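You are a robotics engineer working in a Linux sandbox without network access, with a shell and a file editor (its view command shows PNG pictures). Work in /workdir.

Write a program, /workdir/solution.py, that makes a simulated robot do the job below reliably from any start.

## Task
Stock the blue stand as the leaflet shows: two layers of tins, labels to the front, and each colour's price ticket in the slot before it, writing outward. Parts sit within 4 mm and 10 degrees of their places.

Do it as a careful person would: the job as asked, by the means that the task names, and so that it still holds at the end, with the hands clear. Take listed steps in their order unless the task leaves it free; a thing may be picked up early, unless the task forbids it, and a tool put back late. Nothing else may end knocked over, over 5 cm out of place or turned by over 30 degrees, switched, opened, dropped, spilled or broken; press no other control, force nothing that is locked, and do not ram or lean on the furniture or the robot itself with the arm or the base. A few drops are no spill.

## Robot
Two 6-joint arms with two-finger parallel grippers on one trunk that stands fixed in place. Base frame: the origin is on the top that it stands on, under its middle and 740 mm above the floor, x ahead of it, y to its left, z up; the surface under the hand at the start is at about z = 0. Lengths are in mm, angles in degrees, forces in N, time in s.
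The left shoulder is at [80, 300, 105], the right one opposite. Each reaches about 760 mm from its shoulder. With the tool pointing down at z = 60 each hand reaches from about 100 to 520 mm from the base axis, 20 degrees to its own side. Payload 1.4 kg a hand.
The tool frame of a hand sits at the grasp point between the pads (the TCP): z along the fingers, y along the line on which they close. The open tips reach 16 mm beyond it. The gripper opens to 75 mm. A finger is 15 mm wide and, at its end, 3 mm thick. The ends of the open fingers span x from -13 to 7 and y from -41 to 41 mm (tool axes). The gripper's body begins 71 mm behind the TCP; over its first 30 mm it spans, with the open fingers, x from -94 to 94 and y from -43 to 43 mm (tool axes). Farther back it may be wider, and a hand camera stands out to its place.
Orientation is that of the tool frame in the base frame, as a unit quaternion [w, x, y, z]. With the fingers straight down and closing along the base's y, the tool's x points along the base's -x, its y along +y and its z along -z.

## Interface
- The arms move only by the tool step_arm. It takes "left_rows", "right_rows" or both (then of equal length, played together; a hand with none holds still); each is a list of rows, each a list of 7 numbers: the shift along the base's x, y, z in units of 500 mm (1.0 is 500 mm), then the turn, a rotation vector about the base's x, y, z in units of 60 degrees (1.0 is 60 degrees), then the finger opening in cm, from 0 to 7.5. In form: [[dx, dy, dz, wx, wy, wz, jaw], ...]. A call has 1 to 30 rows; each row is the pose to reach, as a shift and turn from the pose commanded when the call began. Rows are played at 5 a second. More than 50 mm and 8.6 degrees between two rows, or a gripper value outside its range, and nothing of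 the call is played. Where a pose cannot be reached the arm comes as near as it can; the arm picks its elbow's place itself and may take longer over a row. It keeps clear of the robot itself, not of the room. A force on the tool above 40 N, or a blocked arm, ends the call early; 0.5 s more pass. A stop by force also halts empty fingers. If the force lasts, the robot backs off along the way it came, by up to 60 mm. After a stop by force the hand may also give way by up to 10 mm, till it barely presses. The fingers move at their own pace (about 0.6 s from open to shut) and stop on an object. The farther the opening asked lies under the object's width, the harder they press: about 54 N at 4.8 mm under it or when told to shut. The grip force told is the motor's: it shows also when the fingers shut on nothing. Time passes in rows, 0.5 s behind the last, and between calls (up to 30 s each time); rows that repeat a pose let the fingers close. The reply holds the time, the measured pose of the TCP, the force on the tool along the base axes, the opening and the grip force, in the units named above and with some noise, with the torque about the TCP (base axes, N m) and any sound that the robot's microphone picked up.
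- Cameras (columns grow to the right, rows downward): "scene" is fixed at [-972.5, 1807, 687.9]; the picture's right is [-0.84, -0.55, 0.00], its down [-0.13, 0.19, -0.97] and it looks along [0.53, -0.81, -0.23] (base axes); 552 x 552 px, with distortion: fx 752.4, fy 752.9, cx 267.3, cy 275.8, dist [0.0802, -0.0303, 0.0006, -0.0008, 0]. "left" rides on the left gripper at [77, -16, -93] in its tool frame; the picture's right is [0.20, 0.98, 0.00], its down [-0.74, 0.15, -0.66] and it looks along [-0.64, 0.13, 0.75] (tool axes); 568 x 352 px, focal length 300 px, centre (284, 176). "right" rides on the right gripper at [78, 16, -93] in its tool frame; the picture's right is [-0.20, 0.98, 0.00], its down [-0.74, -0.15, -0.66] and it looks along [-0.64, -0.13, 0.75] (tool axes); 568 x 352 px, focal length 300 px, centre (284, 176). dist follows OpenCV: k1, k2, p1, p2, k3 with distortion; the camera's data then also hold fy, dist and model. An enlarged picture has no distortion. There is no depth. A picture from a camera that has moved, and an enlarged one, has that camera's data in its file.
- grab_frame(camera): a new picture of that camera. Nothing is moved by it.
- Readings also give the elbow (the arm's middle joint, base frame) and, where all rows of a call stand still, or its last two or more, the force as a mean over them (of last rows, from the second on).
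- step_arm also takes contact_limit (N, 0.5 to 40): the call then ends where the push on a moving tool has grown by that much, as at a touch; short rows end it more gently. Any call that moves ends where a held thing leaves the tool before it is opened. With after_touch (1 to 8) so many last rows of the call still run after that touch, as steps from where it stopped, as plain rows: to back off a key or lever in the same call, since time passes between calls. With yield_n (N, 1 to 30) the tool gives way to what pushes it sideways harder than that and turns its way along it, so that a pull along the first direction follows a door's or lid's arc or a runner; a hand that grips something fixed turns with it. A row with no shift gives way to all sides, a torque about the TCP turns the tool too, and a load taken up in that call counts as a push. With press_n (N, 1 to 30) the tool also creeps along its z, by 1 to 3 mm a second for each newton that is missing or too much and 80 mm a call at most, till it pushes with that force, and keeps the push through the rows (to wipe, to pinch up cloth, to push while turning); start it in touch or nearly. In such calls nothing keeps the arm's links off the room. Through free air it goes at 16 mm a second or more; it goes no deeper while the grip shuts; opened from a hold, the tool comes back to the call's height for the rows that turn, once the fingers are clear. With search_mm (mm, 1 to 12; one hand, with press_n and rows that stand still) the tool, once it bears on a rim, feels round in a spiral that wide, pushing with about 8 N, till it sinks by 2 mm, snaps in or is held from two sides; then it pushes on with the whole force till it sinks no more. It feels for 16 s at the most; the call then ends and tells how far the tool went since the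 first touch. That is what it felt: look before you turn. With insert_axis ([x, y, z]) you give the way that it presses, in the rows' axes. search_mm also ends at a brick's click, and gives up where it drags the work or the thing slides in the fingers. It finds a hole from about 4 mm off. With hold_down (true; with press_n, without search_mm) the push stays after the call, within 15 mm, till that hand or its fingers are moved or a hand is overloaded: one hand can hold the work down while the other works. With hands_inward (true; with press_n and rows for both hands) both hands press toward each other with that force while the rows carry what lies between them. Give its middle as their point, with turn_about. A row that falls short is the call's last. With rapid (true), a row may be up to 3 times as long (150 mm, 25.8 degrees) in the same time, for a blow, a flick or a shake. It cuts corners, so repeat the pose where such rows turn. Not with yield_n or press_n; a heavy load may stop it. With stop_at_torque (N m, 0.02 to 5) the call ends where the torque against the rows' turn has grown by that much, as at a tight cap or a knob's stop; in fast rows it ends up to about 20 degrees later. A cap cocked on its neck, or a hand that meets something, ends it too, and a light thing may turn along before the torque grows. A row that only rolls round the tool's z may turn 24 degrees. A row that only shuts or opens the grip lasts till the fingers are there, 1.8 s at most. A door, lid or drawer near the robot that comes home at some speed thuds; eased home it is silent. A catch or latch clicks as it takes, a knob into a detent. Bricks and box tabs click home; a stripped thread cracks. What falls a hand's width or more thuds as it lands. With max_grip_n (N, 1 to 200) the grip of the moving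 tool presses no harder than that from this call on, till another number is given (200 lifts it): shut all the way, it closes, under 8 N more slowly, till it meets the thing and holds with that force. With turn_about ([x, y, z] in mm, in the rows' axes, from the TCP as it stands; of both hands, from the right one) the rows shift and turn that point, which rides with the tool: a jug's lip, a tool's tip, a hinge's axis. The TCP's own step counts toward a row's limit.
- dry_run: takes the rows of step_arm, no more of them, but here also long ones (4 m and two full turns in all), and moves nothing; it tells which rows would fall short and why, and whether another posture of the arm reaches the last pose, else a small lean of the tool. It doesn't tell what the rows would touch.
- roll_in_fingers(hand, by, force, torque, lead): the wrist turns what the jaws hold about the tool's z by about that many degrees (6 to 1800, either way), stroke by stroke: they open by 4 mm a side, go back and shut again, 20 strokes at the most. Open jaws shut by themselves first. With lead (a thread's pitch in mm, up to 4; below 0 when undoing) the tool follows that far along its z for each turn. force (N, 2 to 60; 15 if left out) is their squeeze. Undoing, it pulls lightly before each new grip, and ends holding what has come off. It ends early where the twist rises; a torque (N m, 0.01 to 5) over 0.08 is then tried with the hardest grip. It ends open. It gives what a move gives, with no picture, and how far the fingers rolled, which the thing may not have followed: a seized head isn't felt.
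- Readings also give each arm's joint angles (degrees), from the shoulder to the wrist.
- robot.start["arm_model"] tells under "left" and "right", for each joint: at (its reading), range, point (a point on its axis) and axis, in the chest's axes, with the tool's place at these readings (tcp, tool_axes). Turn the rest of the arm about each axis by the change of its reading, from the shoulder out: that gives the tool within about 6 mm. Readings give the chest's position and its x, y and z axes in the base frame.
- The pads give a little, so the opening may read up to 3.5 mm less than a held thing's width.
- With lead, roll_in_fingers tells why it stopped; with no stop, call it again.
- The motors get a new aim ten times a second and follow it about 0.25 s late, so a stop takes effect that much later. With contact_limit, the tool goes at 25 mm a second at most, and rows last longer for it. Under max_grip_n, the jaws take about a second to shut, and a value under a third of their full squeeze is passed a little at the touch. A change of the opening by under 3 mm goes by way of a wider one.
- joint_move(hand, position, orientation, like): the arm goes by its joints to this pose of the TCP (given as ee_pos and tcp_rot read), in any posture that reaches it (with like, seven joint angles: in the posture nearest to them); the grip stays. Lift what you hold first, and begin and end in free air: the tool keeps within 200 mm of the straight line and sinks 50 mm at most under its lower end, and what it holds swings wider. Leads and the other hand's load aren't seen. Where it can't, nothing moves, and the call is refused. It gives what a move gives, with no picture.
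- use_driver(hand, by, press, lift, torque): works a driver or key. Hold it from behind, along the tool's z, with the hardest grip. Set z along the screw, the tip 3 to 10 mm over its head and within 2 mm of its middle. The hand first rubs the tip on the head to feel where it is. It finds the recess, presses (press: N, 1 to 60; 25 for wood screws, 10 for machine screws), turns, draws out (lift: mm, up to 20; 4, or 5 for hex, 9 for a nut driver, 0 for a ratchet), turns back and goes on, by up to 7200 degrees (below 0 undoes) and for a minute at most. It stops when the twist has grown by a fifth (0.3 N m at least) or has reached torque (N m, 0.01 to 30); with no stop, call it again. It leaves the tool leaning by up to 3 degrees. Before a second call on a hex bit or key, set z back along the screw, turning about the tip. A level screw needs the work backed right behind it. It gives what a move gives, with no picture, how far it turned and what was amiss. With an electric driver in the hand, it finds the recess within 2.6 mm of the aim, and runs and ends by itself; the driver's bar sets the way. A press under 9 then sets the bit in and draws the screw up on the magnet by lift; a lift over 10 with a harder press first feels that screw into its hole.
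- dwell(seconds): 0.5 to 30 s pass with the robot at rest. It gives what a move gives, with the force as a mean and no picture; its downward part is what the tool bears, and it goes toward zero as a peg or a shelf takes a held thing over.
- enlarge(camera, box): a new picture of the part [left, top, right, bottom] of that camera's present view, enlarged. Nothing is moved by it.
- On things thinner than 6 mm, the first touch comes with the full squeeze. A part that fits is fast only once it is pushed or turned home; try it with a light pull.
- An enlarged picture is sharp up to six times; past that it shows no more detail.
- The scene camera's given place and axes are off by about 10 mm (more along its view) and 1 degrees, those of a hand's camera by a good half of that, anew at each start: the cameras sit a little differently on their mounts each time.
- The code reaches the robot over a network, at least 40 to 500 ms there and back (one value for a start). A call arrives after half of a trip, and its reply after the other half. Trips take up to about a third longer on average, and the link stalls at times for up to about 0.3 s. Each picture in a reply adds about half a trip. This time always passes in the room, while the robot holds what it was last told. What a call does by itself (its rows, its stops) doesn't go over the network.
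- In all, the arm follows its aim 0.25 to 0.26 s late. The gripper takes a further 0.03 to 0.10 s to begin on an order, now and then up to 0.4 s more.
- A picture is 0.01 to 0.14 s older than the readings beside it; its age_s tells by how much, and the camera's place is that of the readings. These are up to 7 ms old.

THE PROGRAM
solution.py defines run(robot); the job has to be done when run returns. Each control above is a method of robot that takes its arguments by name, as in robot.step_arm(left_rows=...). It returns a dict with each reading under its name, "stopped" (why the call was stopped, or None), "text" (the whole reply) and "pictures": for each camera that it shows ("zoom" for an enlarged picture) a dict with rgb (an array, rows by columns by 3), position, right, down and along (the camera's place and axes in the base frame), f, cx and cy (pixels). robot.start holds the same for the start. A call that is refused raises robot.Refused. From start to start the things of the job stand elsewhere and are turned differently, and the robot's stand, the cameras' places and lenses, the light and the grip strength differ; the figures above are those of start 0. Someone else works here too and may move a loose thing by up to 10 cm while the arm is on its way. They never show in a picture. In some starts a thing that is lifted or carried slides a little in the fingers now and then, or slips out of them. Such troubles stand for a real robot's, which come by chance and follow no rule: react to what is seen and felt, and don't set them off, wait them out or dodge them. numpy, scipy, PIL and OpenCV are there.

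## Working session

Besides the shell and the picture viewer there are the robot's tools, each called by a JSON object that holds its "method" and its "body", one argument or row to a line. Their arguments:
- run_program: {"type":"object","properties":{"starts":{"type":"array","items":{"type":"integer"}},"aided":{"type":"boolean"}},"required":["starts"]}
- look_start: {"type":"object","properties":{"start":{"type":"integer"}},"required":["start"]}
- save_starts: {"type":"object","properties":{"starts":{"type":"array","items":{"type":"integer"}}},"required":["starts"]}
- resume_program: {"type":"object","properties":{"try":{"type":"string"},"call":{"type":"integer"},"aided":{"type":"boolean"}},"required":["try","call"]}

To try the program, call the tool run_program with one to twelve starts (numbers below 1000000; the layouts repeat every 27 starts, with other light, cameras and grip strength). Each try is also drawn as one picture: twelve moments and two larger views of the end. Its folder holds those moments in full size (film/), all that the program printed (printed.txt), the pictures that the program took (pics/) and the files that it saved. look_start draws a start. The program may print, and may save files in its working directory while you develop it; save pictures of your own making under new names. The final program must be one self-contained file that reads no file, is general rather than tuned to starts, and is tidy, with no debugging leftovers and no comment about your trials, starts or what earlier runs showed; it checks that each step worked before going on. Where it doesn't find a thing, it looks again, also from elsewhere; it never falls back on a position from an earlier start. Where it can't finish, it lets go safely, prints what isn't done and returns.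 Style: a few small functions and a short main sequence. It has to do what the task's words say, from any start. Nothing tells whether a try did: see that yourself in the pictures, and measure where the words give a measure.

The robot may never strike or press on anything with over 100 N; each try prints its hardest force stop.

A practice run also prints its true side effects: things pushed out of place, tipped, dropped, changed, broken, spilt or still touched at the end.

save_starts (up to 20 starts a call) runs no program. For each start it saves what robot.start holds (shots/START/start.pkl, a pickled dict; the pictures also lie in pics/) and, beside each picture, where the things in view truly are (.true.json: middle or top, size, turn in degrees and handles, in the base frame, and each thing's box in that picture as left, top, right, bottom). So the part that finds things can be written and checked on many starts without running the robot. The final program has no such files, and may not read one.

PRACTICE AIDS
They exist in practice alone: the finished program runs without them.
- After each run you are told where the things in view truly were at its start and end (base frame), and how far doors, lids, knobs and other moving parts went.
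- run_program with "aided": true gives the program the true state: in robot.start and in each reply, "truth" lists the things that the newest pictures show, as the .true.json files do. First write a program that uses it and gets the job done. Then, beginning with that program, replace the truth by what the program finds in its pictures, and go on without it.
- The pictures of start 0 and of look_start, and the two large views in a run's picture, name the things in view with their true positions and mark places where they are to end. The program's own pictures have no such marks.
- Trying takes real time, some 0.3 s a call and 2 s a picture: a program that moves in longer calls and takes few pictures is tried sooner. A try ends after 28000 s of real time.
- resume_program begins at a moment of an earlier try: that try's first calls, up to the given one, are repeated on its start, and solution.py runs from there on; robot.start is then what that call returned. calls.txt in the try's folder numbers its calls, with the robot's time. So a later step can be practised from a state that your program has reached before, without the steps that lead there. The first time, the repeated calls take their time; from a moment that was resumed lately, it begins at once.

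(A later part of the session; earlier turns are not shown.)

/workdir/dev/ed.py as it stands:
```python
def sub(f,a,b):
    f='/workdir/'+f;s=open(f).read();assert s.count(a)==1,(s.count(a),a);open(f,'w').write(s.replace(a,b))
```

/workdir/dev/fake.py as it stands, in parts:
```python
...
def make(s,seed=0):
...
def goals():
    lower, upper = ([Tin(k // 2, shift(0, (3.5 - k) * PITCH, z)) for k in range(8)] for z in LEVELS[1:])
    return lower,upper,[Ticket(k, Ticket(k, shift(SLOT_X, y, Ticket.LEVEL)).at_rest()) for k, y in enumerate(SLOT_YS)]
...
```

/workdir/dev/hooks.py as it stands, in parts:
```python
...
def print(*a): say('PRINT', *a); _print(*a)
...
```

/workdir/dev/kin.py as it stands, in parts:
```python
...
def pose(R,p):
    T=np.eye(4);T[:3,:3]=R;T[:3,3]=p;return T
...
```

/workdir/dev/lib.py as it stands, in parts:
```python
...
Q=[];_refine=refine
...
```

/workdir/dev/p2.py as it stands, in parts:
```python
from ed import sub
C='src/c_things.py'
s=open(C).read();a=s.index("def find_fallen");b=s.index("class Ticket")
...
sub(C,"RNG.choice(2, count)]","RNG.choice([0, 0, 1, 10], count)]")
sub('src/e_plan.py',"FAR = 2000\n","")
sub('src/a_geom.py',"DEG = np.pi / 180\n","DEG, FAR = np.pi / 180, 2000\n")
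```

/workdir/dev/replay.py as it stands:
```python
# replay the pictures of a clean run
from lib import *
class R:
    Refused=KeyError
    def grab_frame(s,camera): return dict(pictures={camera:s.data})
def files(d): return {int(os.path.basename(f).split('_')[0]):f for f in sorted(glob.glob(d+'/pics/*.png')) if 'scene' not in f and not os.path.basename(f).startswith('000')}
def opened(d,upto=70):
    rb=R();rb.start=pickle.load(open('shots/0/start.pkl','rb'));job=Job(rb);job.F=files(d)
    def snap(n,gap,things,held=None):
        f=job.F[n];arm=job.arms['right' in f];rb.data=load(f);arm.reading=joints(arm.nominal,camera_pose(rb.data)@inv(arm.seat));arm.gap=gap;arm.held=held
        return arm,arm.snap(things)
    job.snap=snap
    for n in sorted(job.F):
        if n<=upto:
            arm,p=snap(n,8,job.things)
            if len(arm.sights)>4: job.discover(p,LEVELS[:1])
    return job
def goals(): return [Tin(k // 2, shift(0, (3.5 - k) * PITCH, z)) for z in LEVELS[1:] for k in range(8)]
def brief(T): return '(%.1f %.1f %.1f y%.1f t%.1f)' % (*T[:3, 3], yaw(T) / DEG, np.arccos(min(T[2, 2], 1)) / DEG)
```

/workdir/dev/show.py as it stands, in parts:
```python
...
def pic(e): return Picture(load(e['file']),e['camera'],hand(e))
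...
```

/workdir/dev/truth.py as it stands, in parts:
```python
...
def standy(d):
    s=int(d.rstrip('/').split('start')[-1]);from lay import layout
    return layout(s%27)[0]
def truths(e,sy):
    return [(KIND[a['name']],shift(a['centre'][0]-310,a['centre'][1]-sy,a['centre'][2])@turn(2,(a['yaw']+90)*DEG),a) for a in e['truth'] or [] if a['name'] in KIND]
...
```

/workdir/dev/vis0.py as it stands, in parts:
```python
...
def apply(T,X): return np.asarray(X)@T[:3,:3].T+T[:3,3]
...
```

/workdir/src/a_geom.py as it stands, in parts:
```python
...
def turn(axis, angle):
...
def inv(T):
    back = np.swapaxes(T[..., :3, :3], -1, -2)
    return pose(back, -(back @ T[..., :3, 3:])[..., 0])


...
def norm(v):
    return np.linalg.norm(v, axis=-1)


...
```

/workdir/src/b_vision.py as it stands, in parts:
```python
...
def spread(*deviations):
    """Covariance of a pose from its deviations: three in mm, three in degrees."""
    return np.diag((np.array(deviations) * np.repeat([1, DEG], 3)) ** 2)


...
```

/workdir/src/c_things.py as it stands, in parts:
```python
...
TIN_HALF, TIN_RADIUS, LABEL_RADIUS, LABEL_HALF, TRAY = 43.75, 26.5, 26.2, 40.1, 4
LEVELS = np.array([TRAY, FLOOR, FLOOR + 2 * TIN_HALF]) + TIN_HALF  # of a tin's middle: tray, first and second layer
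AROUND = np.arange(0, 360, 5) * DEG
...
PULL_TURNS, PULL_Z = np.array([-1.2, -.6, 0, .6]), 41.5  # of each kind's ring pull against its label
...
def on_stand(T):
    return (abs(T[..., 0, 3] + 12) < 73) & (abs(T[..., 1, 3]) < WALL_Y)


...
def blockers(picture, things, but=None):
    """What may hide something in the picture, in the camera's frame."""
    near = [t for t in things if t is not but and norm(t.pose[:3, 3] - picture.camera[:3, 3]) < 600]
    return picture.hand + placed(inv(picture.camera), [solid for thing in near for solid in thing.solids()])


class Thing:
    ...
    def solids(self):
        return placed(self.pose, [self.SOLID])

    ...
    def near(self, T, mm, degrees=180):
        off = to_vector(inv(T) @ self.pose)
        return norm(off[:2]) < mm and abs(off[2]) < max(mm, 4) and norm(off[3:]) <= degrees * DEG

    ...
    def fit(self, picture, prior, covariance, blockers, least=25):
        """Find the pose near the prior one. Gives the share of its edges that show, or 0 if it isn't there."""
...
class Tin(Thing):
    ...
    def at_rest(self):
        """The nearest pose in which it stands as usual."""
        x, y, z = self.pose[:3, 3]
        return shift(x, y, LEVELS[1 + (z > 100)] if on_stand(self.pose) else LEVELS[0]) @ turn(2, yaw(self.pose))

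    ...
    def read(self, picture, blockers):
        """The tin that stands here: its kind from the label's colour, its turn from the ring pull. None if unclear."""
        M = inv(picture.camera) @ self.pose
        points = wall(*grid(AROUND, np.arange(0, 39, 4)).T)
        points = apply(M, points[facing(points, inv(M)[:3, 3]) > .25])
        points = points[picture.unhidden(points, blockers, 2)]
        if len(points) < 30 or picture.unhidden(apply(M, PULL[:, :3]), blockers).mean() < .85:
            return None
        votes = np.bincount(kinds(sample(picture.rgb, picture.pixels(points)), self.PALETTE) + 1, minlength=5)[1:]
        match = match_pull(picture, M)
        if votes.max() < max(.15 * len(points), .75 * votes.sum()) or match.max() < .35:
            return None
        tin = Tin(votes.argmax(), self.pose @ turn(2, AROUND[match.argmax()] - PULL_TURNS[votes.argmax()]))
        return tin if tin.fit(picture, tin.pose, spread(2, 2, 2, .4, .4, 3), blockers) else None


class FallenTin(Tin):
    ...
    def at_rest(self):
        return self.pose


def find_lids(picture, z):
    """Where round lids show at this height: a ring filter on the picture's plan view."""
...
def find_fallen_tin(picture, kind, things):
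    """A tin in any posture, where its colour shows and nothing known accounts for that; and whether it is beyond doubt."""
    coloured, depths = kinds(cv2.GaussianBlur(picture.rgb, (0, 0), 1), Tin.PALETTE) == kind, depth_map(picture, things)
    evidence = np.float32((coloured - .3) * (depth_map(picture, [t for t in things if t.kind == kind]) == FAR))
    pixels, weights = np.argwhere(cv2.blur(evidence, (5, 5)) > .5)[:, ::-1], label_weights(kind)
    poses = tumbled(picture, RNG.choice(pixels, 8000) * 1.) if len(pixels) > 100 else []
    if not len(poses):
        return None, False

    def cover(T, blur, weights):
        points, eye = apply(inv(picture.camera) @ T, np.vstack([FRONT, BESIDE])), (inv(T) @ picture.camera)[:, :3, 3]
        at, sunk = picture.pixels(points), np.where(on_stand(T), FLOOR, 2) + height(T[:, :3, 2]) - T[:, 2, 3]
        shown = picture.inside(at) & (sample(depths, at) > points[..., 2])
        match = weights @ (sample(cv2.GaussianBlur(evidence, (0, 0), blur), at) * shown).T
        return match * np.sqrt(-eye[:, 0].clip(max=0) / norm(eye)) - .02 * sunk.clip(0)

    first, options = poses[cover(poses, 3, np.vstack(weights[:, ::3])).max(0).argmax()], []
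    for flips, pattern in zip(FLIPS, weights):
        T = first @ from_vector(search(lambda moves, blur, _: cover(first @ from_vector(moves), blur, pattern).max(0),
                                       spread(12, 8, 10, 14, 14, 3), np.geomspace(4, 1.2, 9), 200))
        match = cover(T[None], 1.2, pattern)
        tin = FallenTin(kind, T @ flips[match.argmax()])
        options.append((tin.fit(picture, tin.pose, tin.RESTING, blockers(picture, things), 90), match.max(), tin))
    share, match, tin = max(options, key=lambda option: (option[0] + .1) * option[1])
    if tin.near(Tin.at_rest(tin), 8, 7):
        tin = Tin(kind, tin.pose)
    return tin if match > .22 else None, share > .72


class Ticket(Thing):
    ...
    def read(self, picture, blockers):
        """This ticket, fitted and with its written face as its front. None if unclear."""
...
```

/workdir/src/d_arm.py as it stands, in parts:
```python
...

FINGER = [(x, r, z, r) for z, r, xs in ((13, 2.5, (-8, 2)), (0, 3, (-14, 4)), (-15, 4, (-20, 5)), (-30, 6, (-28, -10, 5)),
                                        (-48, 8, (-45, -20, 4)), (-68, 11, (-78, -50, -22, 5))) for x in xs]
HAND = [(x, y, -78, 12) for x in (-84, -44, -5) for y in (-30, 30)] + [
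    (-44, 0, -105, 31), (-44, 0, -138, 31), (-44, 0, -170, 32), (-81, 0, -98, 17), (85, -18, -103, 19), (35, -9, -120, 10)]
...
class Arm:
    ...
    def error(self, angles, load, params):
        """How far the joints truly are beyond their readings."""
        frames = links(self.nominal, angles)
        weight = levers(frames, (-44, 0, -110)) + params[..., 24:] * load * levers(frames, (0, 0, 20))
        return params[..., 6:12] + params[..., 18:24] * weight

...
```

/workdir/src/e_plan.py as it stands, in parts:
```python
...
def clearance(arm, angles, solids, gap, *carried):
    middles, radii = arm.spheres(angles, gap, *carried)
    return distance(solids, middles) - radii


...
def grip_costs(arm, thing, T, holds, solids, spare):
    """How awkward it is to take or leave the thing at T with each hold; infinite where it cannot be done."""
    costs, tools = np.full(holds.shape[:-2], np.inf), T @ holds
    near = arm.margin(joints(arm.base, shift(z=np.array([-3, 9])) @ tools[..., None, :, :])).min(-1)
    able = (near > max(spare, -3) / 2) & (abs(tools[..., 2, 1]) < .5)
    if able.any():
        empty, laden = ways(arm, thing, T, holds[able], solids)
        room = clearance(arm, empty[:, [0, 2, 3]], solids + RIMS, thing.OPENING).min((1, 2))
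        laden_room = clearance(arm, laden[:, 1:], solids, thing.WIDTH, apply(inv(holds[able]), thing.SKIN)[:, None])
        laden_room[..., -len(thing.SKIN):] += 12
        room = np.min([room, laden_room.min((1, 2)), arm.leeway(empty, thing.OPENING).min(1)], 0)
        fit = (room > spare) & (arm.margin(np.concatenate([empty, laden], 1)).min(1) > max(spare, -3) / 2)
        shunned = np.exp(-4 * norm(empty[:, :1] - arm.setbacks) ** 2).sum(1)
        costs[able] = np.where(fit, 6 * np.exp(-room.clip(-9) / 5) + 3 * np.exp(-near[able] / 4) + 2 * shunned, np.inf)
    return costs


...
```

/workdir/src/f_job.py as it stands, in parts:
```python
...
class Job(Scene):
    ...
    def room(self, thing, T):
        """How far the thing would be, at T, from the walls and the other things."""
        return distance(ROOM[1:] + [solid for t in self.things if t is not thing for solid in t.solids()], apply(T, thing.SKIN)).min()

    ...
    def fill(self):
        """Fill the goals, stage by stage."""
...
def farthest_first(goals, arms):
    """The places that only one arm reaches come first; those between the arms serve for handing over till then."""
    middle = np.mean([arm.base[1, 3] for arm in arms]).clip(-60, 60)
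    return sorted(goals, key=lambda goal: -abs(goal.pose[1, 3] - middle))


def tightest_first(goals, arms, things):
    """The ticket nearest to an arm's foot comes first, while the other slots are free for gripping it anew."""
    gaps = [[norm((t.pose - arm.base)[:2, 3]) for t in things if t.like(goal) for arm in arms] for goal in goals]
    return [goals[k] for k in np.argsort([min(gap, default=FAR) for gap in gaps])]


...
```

View /workdir/dev/a.png

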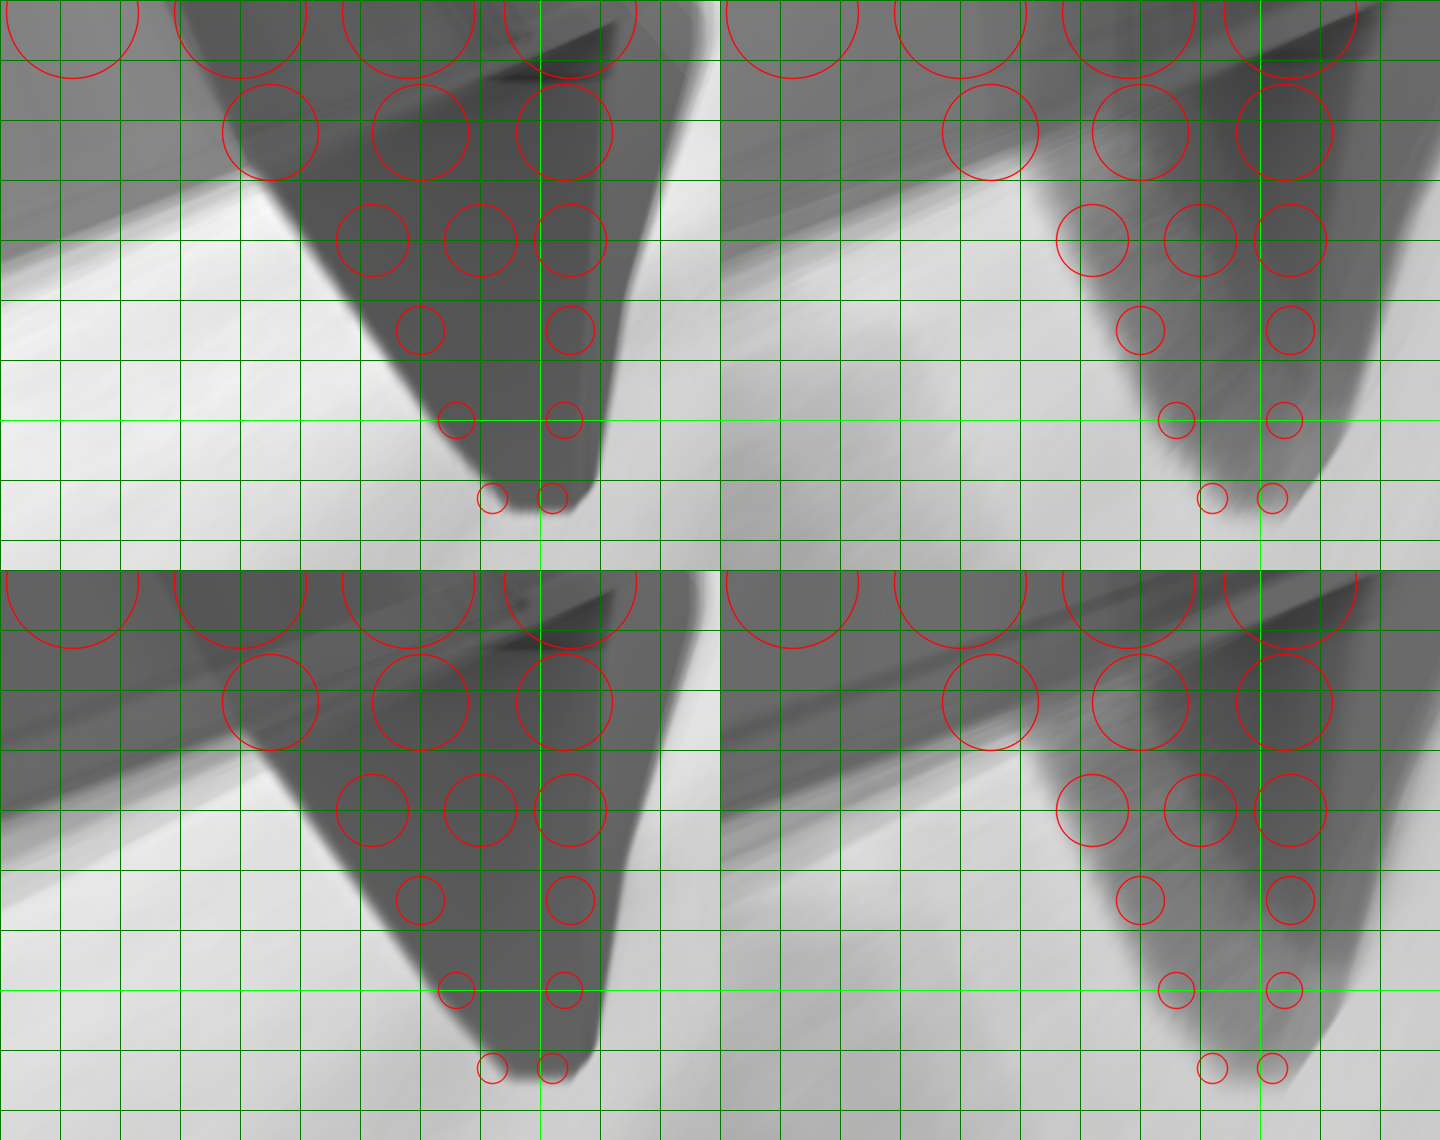

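```bash
cd /workdir; export OMP_NUM_THREADS=1 PYTHONPATH=$PYTHONPATH:dev; python3 - <<'E'
from ed import sub
sub('src/d_arm.py','''FINGER = [(x, r, z, r) for z, r, xs in ((13, 2.5, (-8, 2)), (0, 3, (-14, 4)), (-15, 4, (-20, 5)), (-30, 6, (-28, -10, 5)),
                                        (-48, 8, (-45, -20, 4)), (-68, 11, (-78, -50, -22, 5))) for x in xs]''',
'''FINGER = [(x, r, z, r) for z, r, xs in (
    (13, 2.5, (-6, 4)), (7, 2.5, (-10,)), (1, 3, (-14, 5.5)), (-5, 3, (-18.5,)), (-12, 4, (-22.5, 6)), (-20, 5, (-27,)),
    (-30, 6, (-33, -14, 5)), (-46, 8, (-44, -20, 4)), (-68, 11, (-78, -50, -22, 5))) for x in xs]''')
E
cat > dev/clear.py <<'E'
# least clearance of the hand from tins along the planned moves: python3 dev/clear.py starts...
from fake import *
for s in map(int,sys.argv[1:]):
    job,st,sy=make(s,int(os.environ.get('SEED',0)));t0=time.time();G=goals();rec={}
    for arm in job.arms:
        def play(aims,arm=arm,f=arm.play,**o):
            q=aims+arm.error(aims+arm.params[6:12],arm.load,arm.params);others=[t for t in job.things if t is not getattr(job,'cur',None) and isinstance(t,Tin)]
            for lv in range(3):
                S=[x for t in others if abs(t.pose[2,3]-LEVELS[lv])<5 for x in t.solids()]
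                if S: k=len(st['ops']),lv;rec[k]=min(rec.get(k,99),clearance(arm,q,S,max(arm.jaw,arm.gap)).min())
            f(aims,**o)
        arm.play=play
    try:
        for g in G: job.stages.append(farthest_first(g,job.arms) if g is not G[2] else tightest_first(g,job.arms,job.things));job.fill();st['ops'].append('|')
        r='ok'
    except (Trouble,KeyError) as e: r='FAIL %s %s'%(e,job.goal)
    print(s,r,'ops',sum(o not in '!|X' for o in st['ops']),'!',st['ops'].count('!'),'X',st['ops'].count('X'),'cpu %d'%(time.time()-t0),*['%s %s'%(n,np.sort([v for (i,l),v in rec.items() if l==lv])[:3].round(1)) for lv,n in enumerate(('tray','l1','l2'))],flush=True)
E
(timeout 570 python3 dev/clear.py 0 1 2 3 4 5 6 8 9 10 11 12 13 > dev/o1.txt &  timeout 570 python3 dev/clear.py 14 15 16 17 18 19 20 21 22 23 24 25 26 > dev/o2.txt; wait); cat dev/o1.txt dev/o2.txt
```

```text
0 ok ops 27 ! 0 X 0 cpu 19 tray [4.8 6.6 7. ] l1 [5.3 8.2 8.7] l2 [ 5.2  7.7 10.5]
1 ok ops 28 ! 0 X 0 cpu 19 tray [6.  6.3 6.6] l1 [ 5.3  8.7 14.1] l2 [ 4.9 10.8 10.8]
2 ok ops 28 ! 0 X 0 cpu 20 tray [5.  6.2 7.2] l1 [4.2 6.2 7.9] l2 [3.2 4.8 5. ]
3 ok ops 25 ! 0 X 0 cpu 20 tray [4.  4.7 5.8] l1 [ 6.2  7.9 10.4] l2 [5.2 6.3 7.7]
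4 ok ops 26 ! 0 X 0 cpu 19 tray [6.6 7.1 7.6] l1 [5.2 5.3 8.2] l2 [ 4.9 10.8 10.8]
5 ok ops 25 ! 0 X 0 cpu 20 tray [4.  4.7 5.8] l1 [ 6.2  7.9 10.4] l2 [5.2 7.7 9. ]
6 ok ops 26 ! 0 X 0 cpu 20 tray [6.3 6.8 7. ] l1 [4.2 6.3 7.6] l2 [1.9 4.3 4.9]
8 ok ops 28 ! 0 X 0 cpu 19 tray [5.4 6.4 6.8] l1 [ 7.9  8.7 10.8] l2 [4.3 4.8 5.8]
9 ok ops 28 ! 0 X 0 cpu 19 tray [5.  6.8 7. ] l1 [4.2 6.2 7.9] l2 [2.  5.1 5.8]
10 ok ops 27 ! 0 X 0 cpu 18 tray [6.3 6.6 7. ] l1 [5.3 6.2 8.2] l2 [ 7.7 10.8 10.8]
11 ok ops 28 ! 0 X 0 cpu 20 tray [4.7 6.  6.6] l1 [5.3 8.2 8.7] l2 [ 7.7 10.8 10.8]
12 ok ops 27 ! 0 X 0 cpu 19 tray [5.  6.8 7. ] l1 [4.2 6.2 7.9] l2 [4.9 5.7 6.2]
13 ok ops 28 ! 0 X 0 cpu 22 tray [7.  7.9 8. ] l1 [ 8.1  8.7 10.4] l2 [4.3 5.2 8.2]
14 ok ops 25 ! 0 X 0 cpu 18 tray [4.8 4.8 6.6] l1 [ 5.3  8.7 11.2] l2 [4.7 4.8 6.3]
15 ok ops 27 ! 0 X 0 cpu 18 tray [5.  6.8 7. ] l1 [4.2 6.3 7.9] l2 [4.2 4.3 4.7]
16 ok ops 28 ! 0 X 0 cpu 19 tray [5.  7.2 7.7] l1 [4.2 6.2 7.9] l2 [5.  5.8 9.1]
17 ok ops 26 ! 0 X 0 cpu 19 tray [4.7 6.6 7.6] l1 [5.3 7.9 8.2] l2 [ 5.2  7.7 10.8]
18 ok ops 29 ! 0 X 0 cpu 22 tray [6.3 6.8 8.2] l1 [ 8.7 10.4 10.8] l2 [4.9 7.6 8.7]
19 ok ops 27 ! 0 X 0 cpu 20 tray [4.7 4.8 5.7] l1 [8.2 8.7 8.9] l2 [5.2 5.4 6.8]
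20 ok ops 27 ! 0 X 0 cpu 20 tray [5.  6.2 7.2] l1 [4.2 6.2 7.9] l2 [2.1 4.3 4.9]
21 ok ops 28 ! 0 X 0 cpu 21 tray [4.7 6.6 7.6] l1 [5.3 8.2 8.7] l2 [ 7.7 10.5 10.8]
22 ok ops 28 ! 0 X 0 cpu 19 tray [4.8 5.7 7. ] l1 [ 8.7  8.9 11.2] l2 [ 6.2  7.7 10.8]
23 ok ops 29 ! 0 X 0 cpu 20 tray [6.5 7.  8.2] l1 [ 8.7 10.4 10.8] l2 [4.2 4.8 7.4]
24 ok ops 26 ! 0 X 0 cpu 20 tray [5.  6.8 7. ] l1 [ 6.2  7.9 10.3] l2 [4.2 4.8 5.1]
25 ok ops 25 ! 0 X 0 cpu 20 tray [4.7 5.8 8.1] l1 [ 6.2 10.4 10.4] l2 [ 7.7  9.  10.5]
26 ok ops 28 ! 0 X 0 cpu 20 tray [6.  6.3 6.5] l1 [5.3 8.2 8.7] l2 [5.8 8.6 9.7]
```

```bash
cd /workdir; export OMP_NUM_THREADS=1 PYTHONPATH=$PYTHONPATH:dev; python3 - <<'E'
from ed import sub
sub('src/e_plan.py','''        laden_room = clearance(arm, laden[:, 1:], solids, thing.WIDTH, apply(inv(holds[able]), thing.SKIN)[:, None])
''','''        stops = np.concatenate([laden[:, 1:], (laden[:, 1:3] + laden[:, 2:4]) / 2], 1)
        laden_room = clearance(arm, stops, solids, thing.WIDTH, apply(inv(holds[able]), thing.SKIN)[:, None])
''')
sub('src/e_plan.py','6 * np.exp(-room.clip(-9) / 5)','16 * np.exp(-room.clip(-6) / 3.3)')
sub('src/c_things.py','''        tin = Tin(votes.argmax(), self.pose @ turn(2, AROUND[match.argmax()] - PULL_TURNS[votes.argmax()]))
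        return tin if tin.fit(picture, tin.pose, spread(2, 2, 2, .4, .4, 3), blockers) else None
''','''        T = self.pose @ turn(2, AROUND[match.argmax()] - PULL_TURNS[votes.argmax()])
        upright, leaning = Tin(votes.argmax(), T), Tin(votes.argmax(), T)
        share = upright.fit(picture, T, spread(2, 2, 2, .4, .4, 3), blockers)
        if share < .75 and leaning.fit(picture, T, spread(6, 6, 2, 6, 6, 4), blockers, 80) > max(share + .15, .72):
            return leaning.classed()
        return upright if share else None

    def classed(self):
        """This tin as one that stands as usual, or else as a fallen one."""
        return (Tin if self.near(Tin.at_rest(self), 8, 3.5) else FallenTin)(self.kind, self.pose)
''')
sub('src/c_things.py','''    if tin.near(Tin.at_rest(tin), 8, 7):
        tin = Tin(kind, tin.pose)
    return tin if match > .22 else None, share > .72''','''    return tin.classed() if match > .22 else None, share > .72''')
E
cat > dev/t10.py <<'E'
from replay import *
job=opened('runs/025_start307',75);G=goals();things=[g for i,g in enumerate(G) if i!=10]
for n in sorted(job.F):
    if n<583 or n>800: continue
    arm,p=job.snap(n,75 if n<606 else 8,things)
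    lids=[T for T in find_lids(p,LEVELS[2]+TIN_HALF) if norm(T[:2,3]-(10,85))<30]
    for T in lids:
        k=len(Q);x=Tin(None,T).read(p,blockers(p,things));print(n,x and (type(x).__name__,brief(x.pose)),[(int(a),round(float(b),2)) for a,b in Q[k:]])
E
timeout 500 python3 dev/t10.py
```

```text
588 None []
592 None []
595 None []
597 ('FallenTin', '(17.1 89.8 149.1 y13.3 t8.2)') [(77, 0.55), (146, 0.91)]
608 None []
611 ('FallenTin', '(16.7 90.6 146.0 y13.7 t9.0)') [(87, 0.47), (147, 0.83)]
616 None []
618 None []
640 None []
654 ('FallenTin', '(17.2 91.2 147.6 y13.5 t8.6)') [(61, 0.4), (123, 0.82)]
674 None []
690 None []
692 ('FallenTin', '(18.4 89.6 148.3 y13.0 t8.8)') [(89, 0.39), (190, 0.89)]
705 None []
707 None []
725 None []
734 None []
```

```bash
cd /workdir; export OMP_NUM_THREADS=1 PYTHONPATH=$PYTHONPATH:dev; cat > dev/t15.py <<'E'
# read upright tins in logged pictures
from truth import *
import collections
C=collections.Counter()
for d in sys.argv[1:]:
    L,S=opened(d);sy=standy(d)
    for e in list(S.values())[5::3]:
        if e['held'] is not None: continue
        p=pic(e);tr=[Tin(k,T) for k,T,a in truths(e,sy)]
        for z in LEVELS:
            for T in find_lids(p,z+TIN_HALF):
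                if on_stand(T)!=(z>LEVELS[0]): continue
                m=[t for t in tr if t.near(T,12)]
                x=Tin(None,T).read(p,blockers(p,[t for t in tr if t not in m]))
                C[bool(m),type(x).__name__]+=1
                if x and (x.fallen or not m): print(d,e['n'],x,type(x).__name__,x.pose[:3,3],x.pose[:3,2],[t.pose[:3,3] for t in m])
print(C)
E
(timeout 500 python3 dev/t15.py runs/024_* > dev/o1.txt & timeout 570 python3 dev/clear.py 0 1 2 3 4 5 6 8 9 10 11 12 13 14 15 16 17 18 19 20 21 22 23 > dev/o2.txt; wait); cat dev/o1.txt dev/o2.txt
```

```text
runs/024_start271 48 orange tin at y 386, z 51 Tin [-67.37 386.76  51.18] [-0. -0.  1.] []
runs/024_start271 113 orange tin at y 387, z 46 Tin [-66.99 387.3   46.73] [-0.   -0.01  1.  ] []
runs/024_start271 142 orange tin at y -138, z 62 Tin [  -0.4  -138.29   62.04] [-0. -0.  1.] []
runs/024_start271 277 orange tin at y -372, z 48 Tin [  97.39 -372.63   48.44] [0.   0.01 1.  ] []
runs/024_start271 337 orange tin at y -193, z 149 Tin [   0.01 -193.83  149.04] [0. 0. 1.] []
runs/024_start272 129 orange tin at y 138, z 61 Tin [  0.19 138.14  61.39] [-0. -0.  1.] []
runs/024_start272 655 orange tin at y -195, z 148 Tin [  -1.48 -195.25  148.25] [ 0. -0.  1.] []
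runs/024_start274 58 orange tin at y -374, z 46 Tin [ 162.26 -374.57   46.86] [ 0. -0.  1.] []
runs/024_start274 85 orange tin at y 399, z 49 Tin [ 13.16 399.33  49.12] [-0. -0.  1.] []
runs/024_start274 106 orange tin at y 28, z 60 Tin [-0.82 28.79 60.77] [-0.  0.  1.] []
runs/024_start274 139 orange tin at y -139, z 60 Tin [  -0.51 -139.66   60.76] [ 0.   -0.01  1.  ] []
runs/024_start274 279 orange tin at y -373, z 48 Tin [ 161.67 -373.71   48.57] [0. 0. 1.] []
runs/024_start274 303 orange tin at y -139, z 59 Tin [  -0.32 -139.88   59.83] [ 0. -0.  1.] []
runs/024_start274 325 orange tin at y -194, z 149 Tin [  -0.21 -194.23  149.59] [-0.  0.  1.] []
runs/024_start274 582 orange tin at y -194, z 150 Tin [   0.49 -194.92  150.01] [-0. -0.  1.] []
runs/024_start276 56 orange tin at y -368, z 49 Tin [  28.35 -368.43   49.71] [-0. -0.  1.] []
runs/024_start276 101 orange tin at y -369, z 48 Tin [  27.67 -369.87   48.45] [ 0. -0.  1.] []
runs/024_start276 172 orange tin at y 137, z 61 Tin [ -0.92 137.87  61.54] [-0.  0.  1.] []
runs/024_start276 368 orange tin at y -370, z 47 Tin [  28.18 -370.23   47.11] [ 0.   -0.01  1.  ] []
runs/024_start276 378 orange tin at y -369, z 48 Tin [  28.03 -369.58   48.44] [-0.  0.  1.] []
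runs/024_start279 51 orange tin at y -361, z 46 Tin [ 104.41 -361.77   46.85] [ 0. -0.  1.] []
runs/024_start279 104 orange tin at y 383, z 46 Tin [-30.5  383.27  46.87] [-0. -0.  1.] []
runs/024_start279 135 orange tin at y -138, z 61 Tin [  -0.91 -138.38   61.36] [0. 0. 1.] []
runs/024_start279 277 orange tin at y -362, z 48 Tin [ 102.8  -362.53   48.54] [-0.  0.  1.] []
runs/024_start279 319 orange tin at y -193, z 149 Tin [   0.56 -193.15  149.18] [-0.  0.  1.] []
runs/024_start279 529 orange tin at y -194, z 146 Tin [   0.85 -194.84  146.51] [-0. -0.  1.] []
runs/024_start280 65 orange tin at y 362, z 45 Tin [-70.78 362.23  45.21] [-0.  0.  1.] []
runs/024_start280 65 orange tin at y 403, z 45 Tin [  1.64 403.55  45.33] [0.01 0.   1.  ] []
runs/024_start280 96 orange tin at y 27, z 60 Tin [ 0.71 27.7  60.82] [-0.  0.  1.] []
runs/024_start280 283 orange tin at y -372, z 47 Tin [  18.54 -372.39   47.05] [0. 0. 1.] []
runs/024_start280 347 orange tin at y -373, z 48 Tin [  18.08 -373.89   48.28] [-0.01  0.    1.  ] []
runs/024_start284 50 orange tin at y -372, z 46 Tin [  23.9  -372.53   46.93] [0.   0.01 1.  ] []
runs/024_start284 72 orange tin at y 367, z 45 Tin [ 29.05 367.68  45.77] [-0.  0.  1.] []
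runs/024_start284 78 orange tin at y -373, z 47 Tin [  24.82 -373.1    47.89] [-0. -0.  1.] []
runs/024_start284 84 orange tin at y -372, z 48 Tin [  23.16 -372.31   48.41] [0. 0. 1.] []
runs/024_start284 276 orange tin at y -372, z 47 Tin [  23.06 -372.38   47.56] [0. 0. 1.] []
runs/024_start284 324 orange tin at y -372, z 47 Tin [  23.15 -372.51   47.95] [-0.  0.  1.] []
runs/024_start286 36 orange tin at y -357, z 47 Tin [ 104.24 -357.76   47.03] [ 0. -0.  1.] []
runs/024_start286 51 orange tin at y -358, z 48 Tin [ 103.5  -358.08   48.76] [-0.  0.  1.] []
runs/024_start286 58 orange tin at y -359, z 45 Tin [ 104.99 -359.09   45.79] [ 0. -0.  1.] []
runs/024_start286 89 orange tin at y 363, z 48 Tin [-82.15 363.62  48.1 ] [ 0. -0.  1.] []
runs/024_start286 113 orange tin at y 138, z 60 Tin [  0.19 138.77  60.61] [-0. -0.  1.] []
runs/024_start286 168 orange tin at y -138, z 61 Tin [  -0.47 -138.06   61.38] [0. 0. 1.] []
runs/024_start286 355 orange tin at y -358, z 48 Tin [ 103.34 -358.14   48.4 ] [-0.    0.01  1.  ] []
runs/024_start288 61 orange tin at y 379, z 49 Tin [ 17.72 379.69  49.23] [-0.  0.  1.] []
runs/024_start288 71 orange tin at y 380, z 49 Tin [ 19.15 380.67  49.18] [ 0.   -0.01  1.  ] []
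runs/024_start288 71 orange tin at y 406, z 49 Tin [ 99.63 406.91  49.73] [ 0.01 -0.    1.  ] []
runs/024_start288 91 orange tin at y 138, z 61 Tin [ -0.14 138.13  61.18] [0. 0. 1.] []
runs/024_start288 116 orange tin at y 380, z 48 Tin [ 19.47 380.29  48.04] [-0.  0.  1.] []
runs/024_start288 151 orange tin at y -139, z 62 Tin [   0.35 -139.08   62.14] [-0.  0.  1.] []
runs/024_start288 380 orange tin at y -140, z 148 Tin [   0.37 -140.02  148.55] [-0. -0.  1.] []
runs/024_start292 57 orange tin at y -367, z 49 Tin [  16.74 -367.06   49.99] [-0.01 -0.01  1.  ] []
runs/024_start292 91 orange tin at y 366, z 48 Tin [  1.29 366.82  48.76] [-0.  0.  1.] []
runs/024_start292 91 orange tin at y 404, z 48 Tin [ 77.51 404.27  48.66] [-0. -0.  1.] []
runs/024_start292 128 orange tin at y -194, z 61 Tin [   0.55 -194.97   61.14] [-0.  0.  1.] []
runs/024_start292 369 orange tin at y -367, z 47 Tin [  15.58 -367.72   47.34] [-0. -0.  1.] []
runs/024_start292 400 orange tin at y -137, z 148 Tin [  -0.17 -137.65  148.31] [-0.  0.  1.] []
runs/024_start293 59 orange tin at y 377, z 49 Tin [ -3.27 377.98  49.1 ] [-0. -0.  1.] []
runs/024_start293 59 orange tin at y 418, z 48 Tin [ 72.07 418.73  48.27] [0. 0. 1.] []
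runs/024_start293 176 orange tin at y 84, z 60 Tin [-0.31 84.14 60.86] [ 0. -0.  1.] []
runs/024_start293 391 orange tin at y -194, z 149 Tin [  -0.22 -194.38  149.06] [-0.  0.  1.] []
runs/024_start293 581 green tin at y 189, z 149 FallenTin [ 10.46 189.79 149.04] [ 0.09 -0.04  1.  ] [array([ 11., 190., 149.])]
runs/024_start295 19 orange tin at y 364, z 48 Tin [-101.13  364.05   48.86] [-0. -0.  1.] []
runs/024_start295 19 orange tin at y 412, z 49 Tin [-31.98 412.94  49.08] [-0. -0.  1.] []
runs/024_start295 55 orange tin at y -367, z 48 Tin [  82.95 -367.7    48.4 ] [-0.01  0.    1.  ] []
runs/024_start295 220 orange tin at y -138, z 61 Tin [  -0.38 -138.86   61.17] [ 0. -0.  1.] []
runs/024_start295 389 orange tin at y -194, z 149 Tin [  -0.66 -194.05  149.3 ] [-0.  0.  1.] []
Counter({(True, 'Tin'): 413, (True, 'NoneType'): 235, (False, 'NoneType'): 223, (False, 'Tin'): 66, (True, 'FallenTin'): 1})
0 ok ops 28 ! 0 X 0 cpu 25 tray [6.6 7.  7.6] l1 [5.3 7.9 8.2] l2 [ 7.7 10.5 10.8]
1 ok ops 28 ! 0 X 0 cpu 26 tray [6.3 6.6 6.8] l1 [5.3 8.2 8.7] l2 [ 4.9 10.8 10.8]
2 ok ops 28 ! 0 X 0 cpu 30 tray [5.  6.2 7.2] l1 [4.2 7.9 8.7] l2 [5.  5.8 7.6]
3 ok ops 27 ! 0 X 0 cpu 26 tray [4.7 5.8 7.9] l1 [ 6.2 10.4 10.4] l2 [7.7 7.7 9. ]
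4 ok ops 26 ! 0 X 0 cpu 22 tray [6.6 7.1 7.6] l1 [5.3 8.2 8.7] l2 [ 4.9 10.8 10.8]
5 ok ops 27 ! 0 X 0 cpu 24 tray [5.8 7.  8.1] l1 [ 6.2 10.4 10.4] l2 [7.7 9.  9. ]
6 ok ops 28 ! 0 X 0 cpu 25 tray [6.3 6.8 7. ] l1 [ 6.2  7.6 14.3] l2 [4.9 6.3 7.6]
8 ok ops 29 ! 0 X 0 cpu 23 tray [6.4 7.5 8.7] l1 [ 8.7 10.8 10.8] l2 [4.8 5.8 8. ]
9 ok ops 29 ! 0 X 0 cpu 23 tray [6.8 7.  7.2] l1 [ 4.2  8.7 10.4] l2 [2.  5.1 5.8]
10 ok ops 27 ! 0 X 0 cpu 22 tray [6.3 6.6 7. ] l1 [5.3 8.2 8.7] l2 [ 7.7 10.8 10.8]
11 ok ops 29 ! 0 X 0 cpu 24 tray [4.7 6.  7.5] l1 [ 8.2  8.7 14.1] l2 [ 7.7 10.8 10.8]
12 ok ops 27 ! 0 X 0 cpu 23 tray [5.  6.8 7. ] l1 [4.2 7.9 8.7] l2 [4.9 7.6 7.6]
13 ok ops 28 ! 0 X 0 cpu 25 tray [7.  7.6 7.9] l1 [ 8.1  8.7 10.4] l2 [4.3 5.2 8.2]
14 ok ops 28 ! 0 X 0 cpu 23 tray [6.6 7.  7.6] l1 [ 5.3  8.7 12.3] l2 [ 6.6  7.4 10.8]
15 ok ops 27 ! 0 X 0 cpu 21 tray [6.3 6.8 7. ] l1 [4.2 6.2 7.6] l2 [4.3 4.7 7.6]
16 ok ops 29 ! 0 X 0 cpu 21 tray [7.2 7.6 7.7] l1 [ 4.2  8.7 10.4] l2 [5.  5.8 9.1]
17 ok ops 27 ! 0 X 0 cpu 21 tray [4.7 6.6 7.6] l1 [5.3 7.9 8.2] l2 [ 7.7 10.8 10.8]
18 ok ops 29 ! 0 X 0 cpu 23 tray [6.3 7.3 7.6] l1 [ 8.7 10.4 14.9] l2 [4.9 8.  8.7]
19 ok ops 30 ! 0 X 0 cpu 23 tray [7.  7.5 8.7] l1 [ 8.2  8.7 10.4] l2 [ 5.4  6.8 10.5]
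20 ok ops 27 ! 0 X 0 cpu 22 tray [5.  6.2 7.2] l1 [4.2 7.9 8.7] l2 [2.1 4.9 5.8]
21 ok ops 29 ! 0 X 0 cpu 23 tray [4.7 7.6 8.2] l1 [ 8.2  8.7 12.8] l2 [ 7.7 10.5 10.8]
22 ok ops 30 ! 0 X 0 cpu 22 tray [7.  7.9 8.7] l1 [ 8.2  8.7 10.4] l2 [ 6.2  7.7 10.8]
23 ok ops 29 ! 0 X 0 cpu 22 tray [7.  7.5 8.7] l1 [ 8.1  8.7 10.4] l2 [4.2 4.8 7.9]
```

```bash
cd /workdir; export OMP_NUM_THREADS=1 PYTHONPATH=$PYTHONPATH:dev; awk '$2>=535 && $2<=625' runs/024_start293/say.txt | cut -c1-200; python3 dev/show.py runs/024_start293 dev/a.png 3 .9 551 555 558 560 566 569 572 577 581
```

```text
1090 535    hold [-0.  0. -0.  0.  0. -0.] (189, 0.84) touch [-0.5  0.2  0.4]
1093 537       miss [-0.5  0.6 -0.1] F [-0.7, -1.1, -1.3]
1096 540    left at (0.1 27.7 148.8 y0.9 t0.4) (124, 0.78) OK 
1108 544 take l Tin red (-2.5 294.2 49.0 y46.9 t0.4) tilt 28 False gap 75.0
1108 544 PRINT take: something is in the way
1110 545    forget red tin at y 293, z 46 30
1110 545 search Ticket 0 views [[4, 3, 4, 4], [1, 1, 1, 1]] []
1117 548 search Tin 1 views [[4, 4, 4, 4], [1, 1, 1, 1]] []
1131 556    hold [-0.6  0.9 -0.1 -0.4 -0.2  0.3] (212, 0.86) touch [0. 0. 0.]
1131 556 take l Tin red (-1.2 294.6 44.9 y46.7 t0.1) tilt 20 True gap 52.7
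1136 558    hold [ 0.1  0.   0.   0.  -0.1  0.2] (219, 0.89) touch [0.  0.1 0.4]
1138 560    hold [-0.1 -0.1  0.  -0.1  0.1 -0.3] (138, 0.62) touch [-0.5 -0.2  0.4]
1141 562       miss [ 1.4 -0.7  0.3] F [5.0, -6.1, 5.7]
1144 564       miss [ 0. -1. -0.] F [3.2, -3.0, 1.3]
1147 567    left at (1.2 82.8 148.6 y-0.5 t0.1) (123, 0.8) OK 
1194 583 inspect 6 views [[0.8], [0.6], [11.6], [1.0], [1.2], [1.9], [1.3], [2.2]]
1203 589    hold [-1.   1.4  0.   1.6  2.5 -1.1] (220, 0.88) touch [ 0.3 -0.   0.2]
1203 589 take l Tin green (10.7 189.8 151.4 y-0.2 t2.8) tilt 20 True gap 53.2
1204 591    hold [-0.  -0.1 -0.   0.   0.  -0.1] (221, 0.88) touch [ 0.1 -0.   0. ]
1207 594    hold [ 0. -0. -0.  0. -0.  0.] (224, 0.89) touch [0.1 0.3 0.1]
1211 596       miss [-0.8  0.3 -0.6] F [0.4, 0.2, -0.3]
1214 599    left at (-1.0 195.0 149.6 y-0.3 t0.4) (190, 0.85) OK 
1217 601 take l Tin green (-0.1 136.1 148.5 y-4.0 t0.1) tilt 20 False gap 74.9
1228 604 take r Tin green (-0.1 135.3 147.7 y-4.3 t0.2) tilt 28 False gap 74.5
1250 614    hold [-0.4 -1.   0.9 -0.   0.3  0.4] (82, 1.0) touch [-0.8 -0.  -0.2]
1250 614 take l Ticket yellow (-167.6 -159.2 29.2 y-3.2 t0.9) tilt 30 True gap 1.7
1253 616    hold [-0.  -0.4 -0.  -0.4 -0.   0. ] (78, 1.0) touch [-1.2 -0.3  0.2]
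1256 619    hold [ 0.  -0.4 -0.2 -0.1 -0.4 -0. ] (74, 1.0) touch [-0.7 -0.3 -0.1]
1259 621       miss [ -0.2  -1.3 -11.7] F [-2.5, 5.1, -0.6]
1261 622       miss [-0.  -2.2  0.2] F [-0.3, 0.9, 1.6]
1264 625    left at (-73.9 -55.2 30.8 y-0.1 t4.7) (78, 1.0) OK 
```

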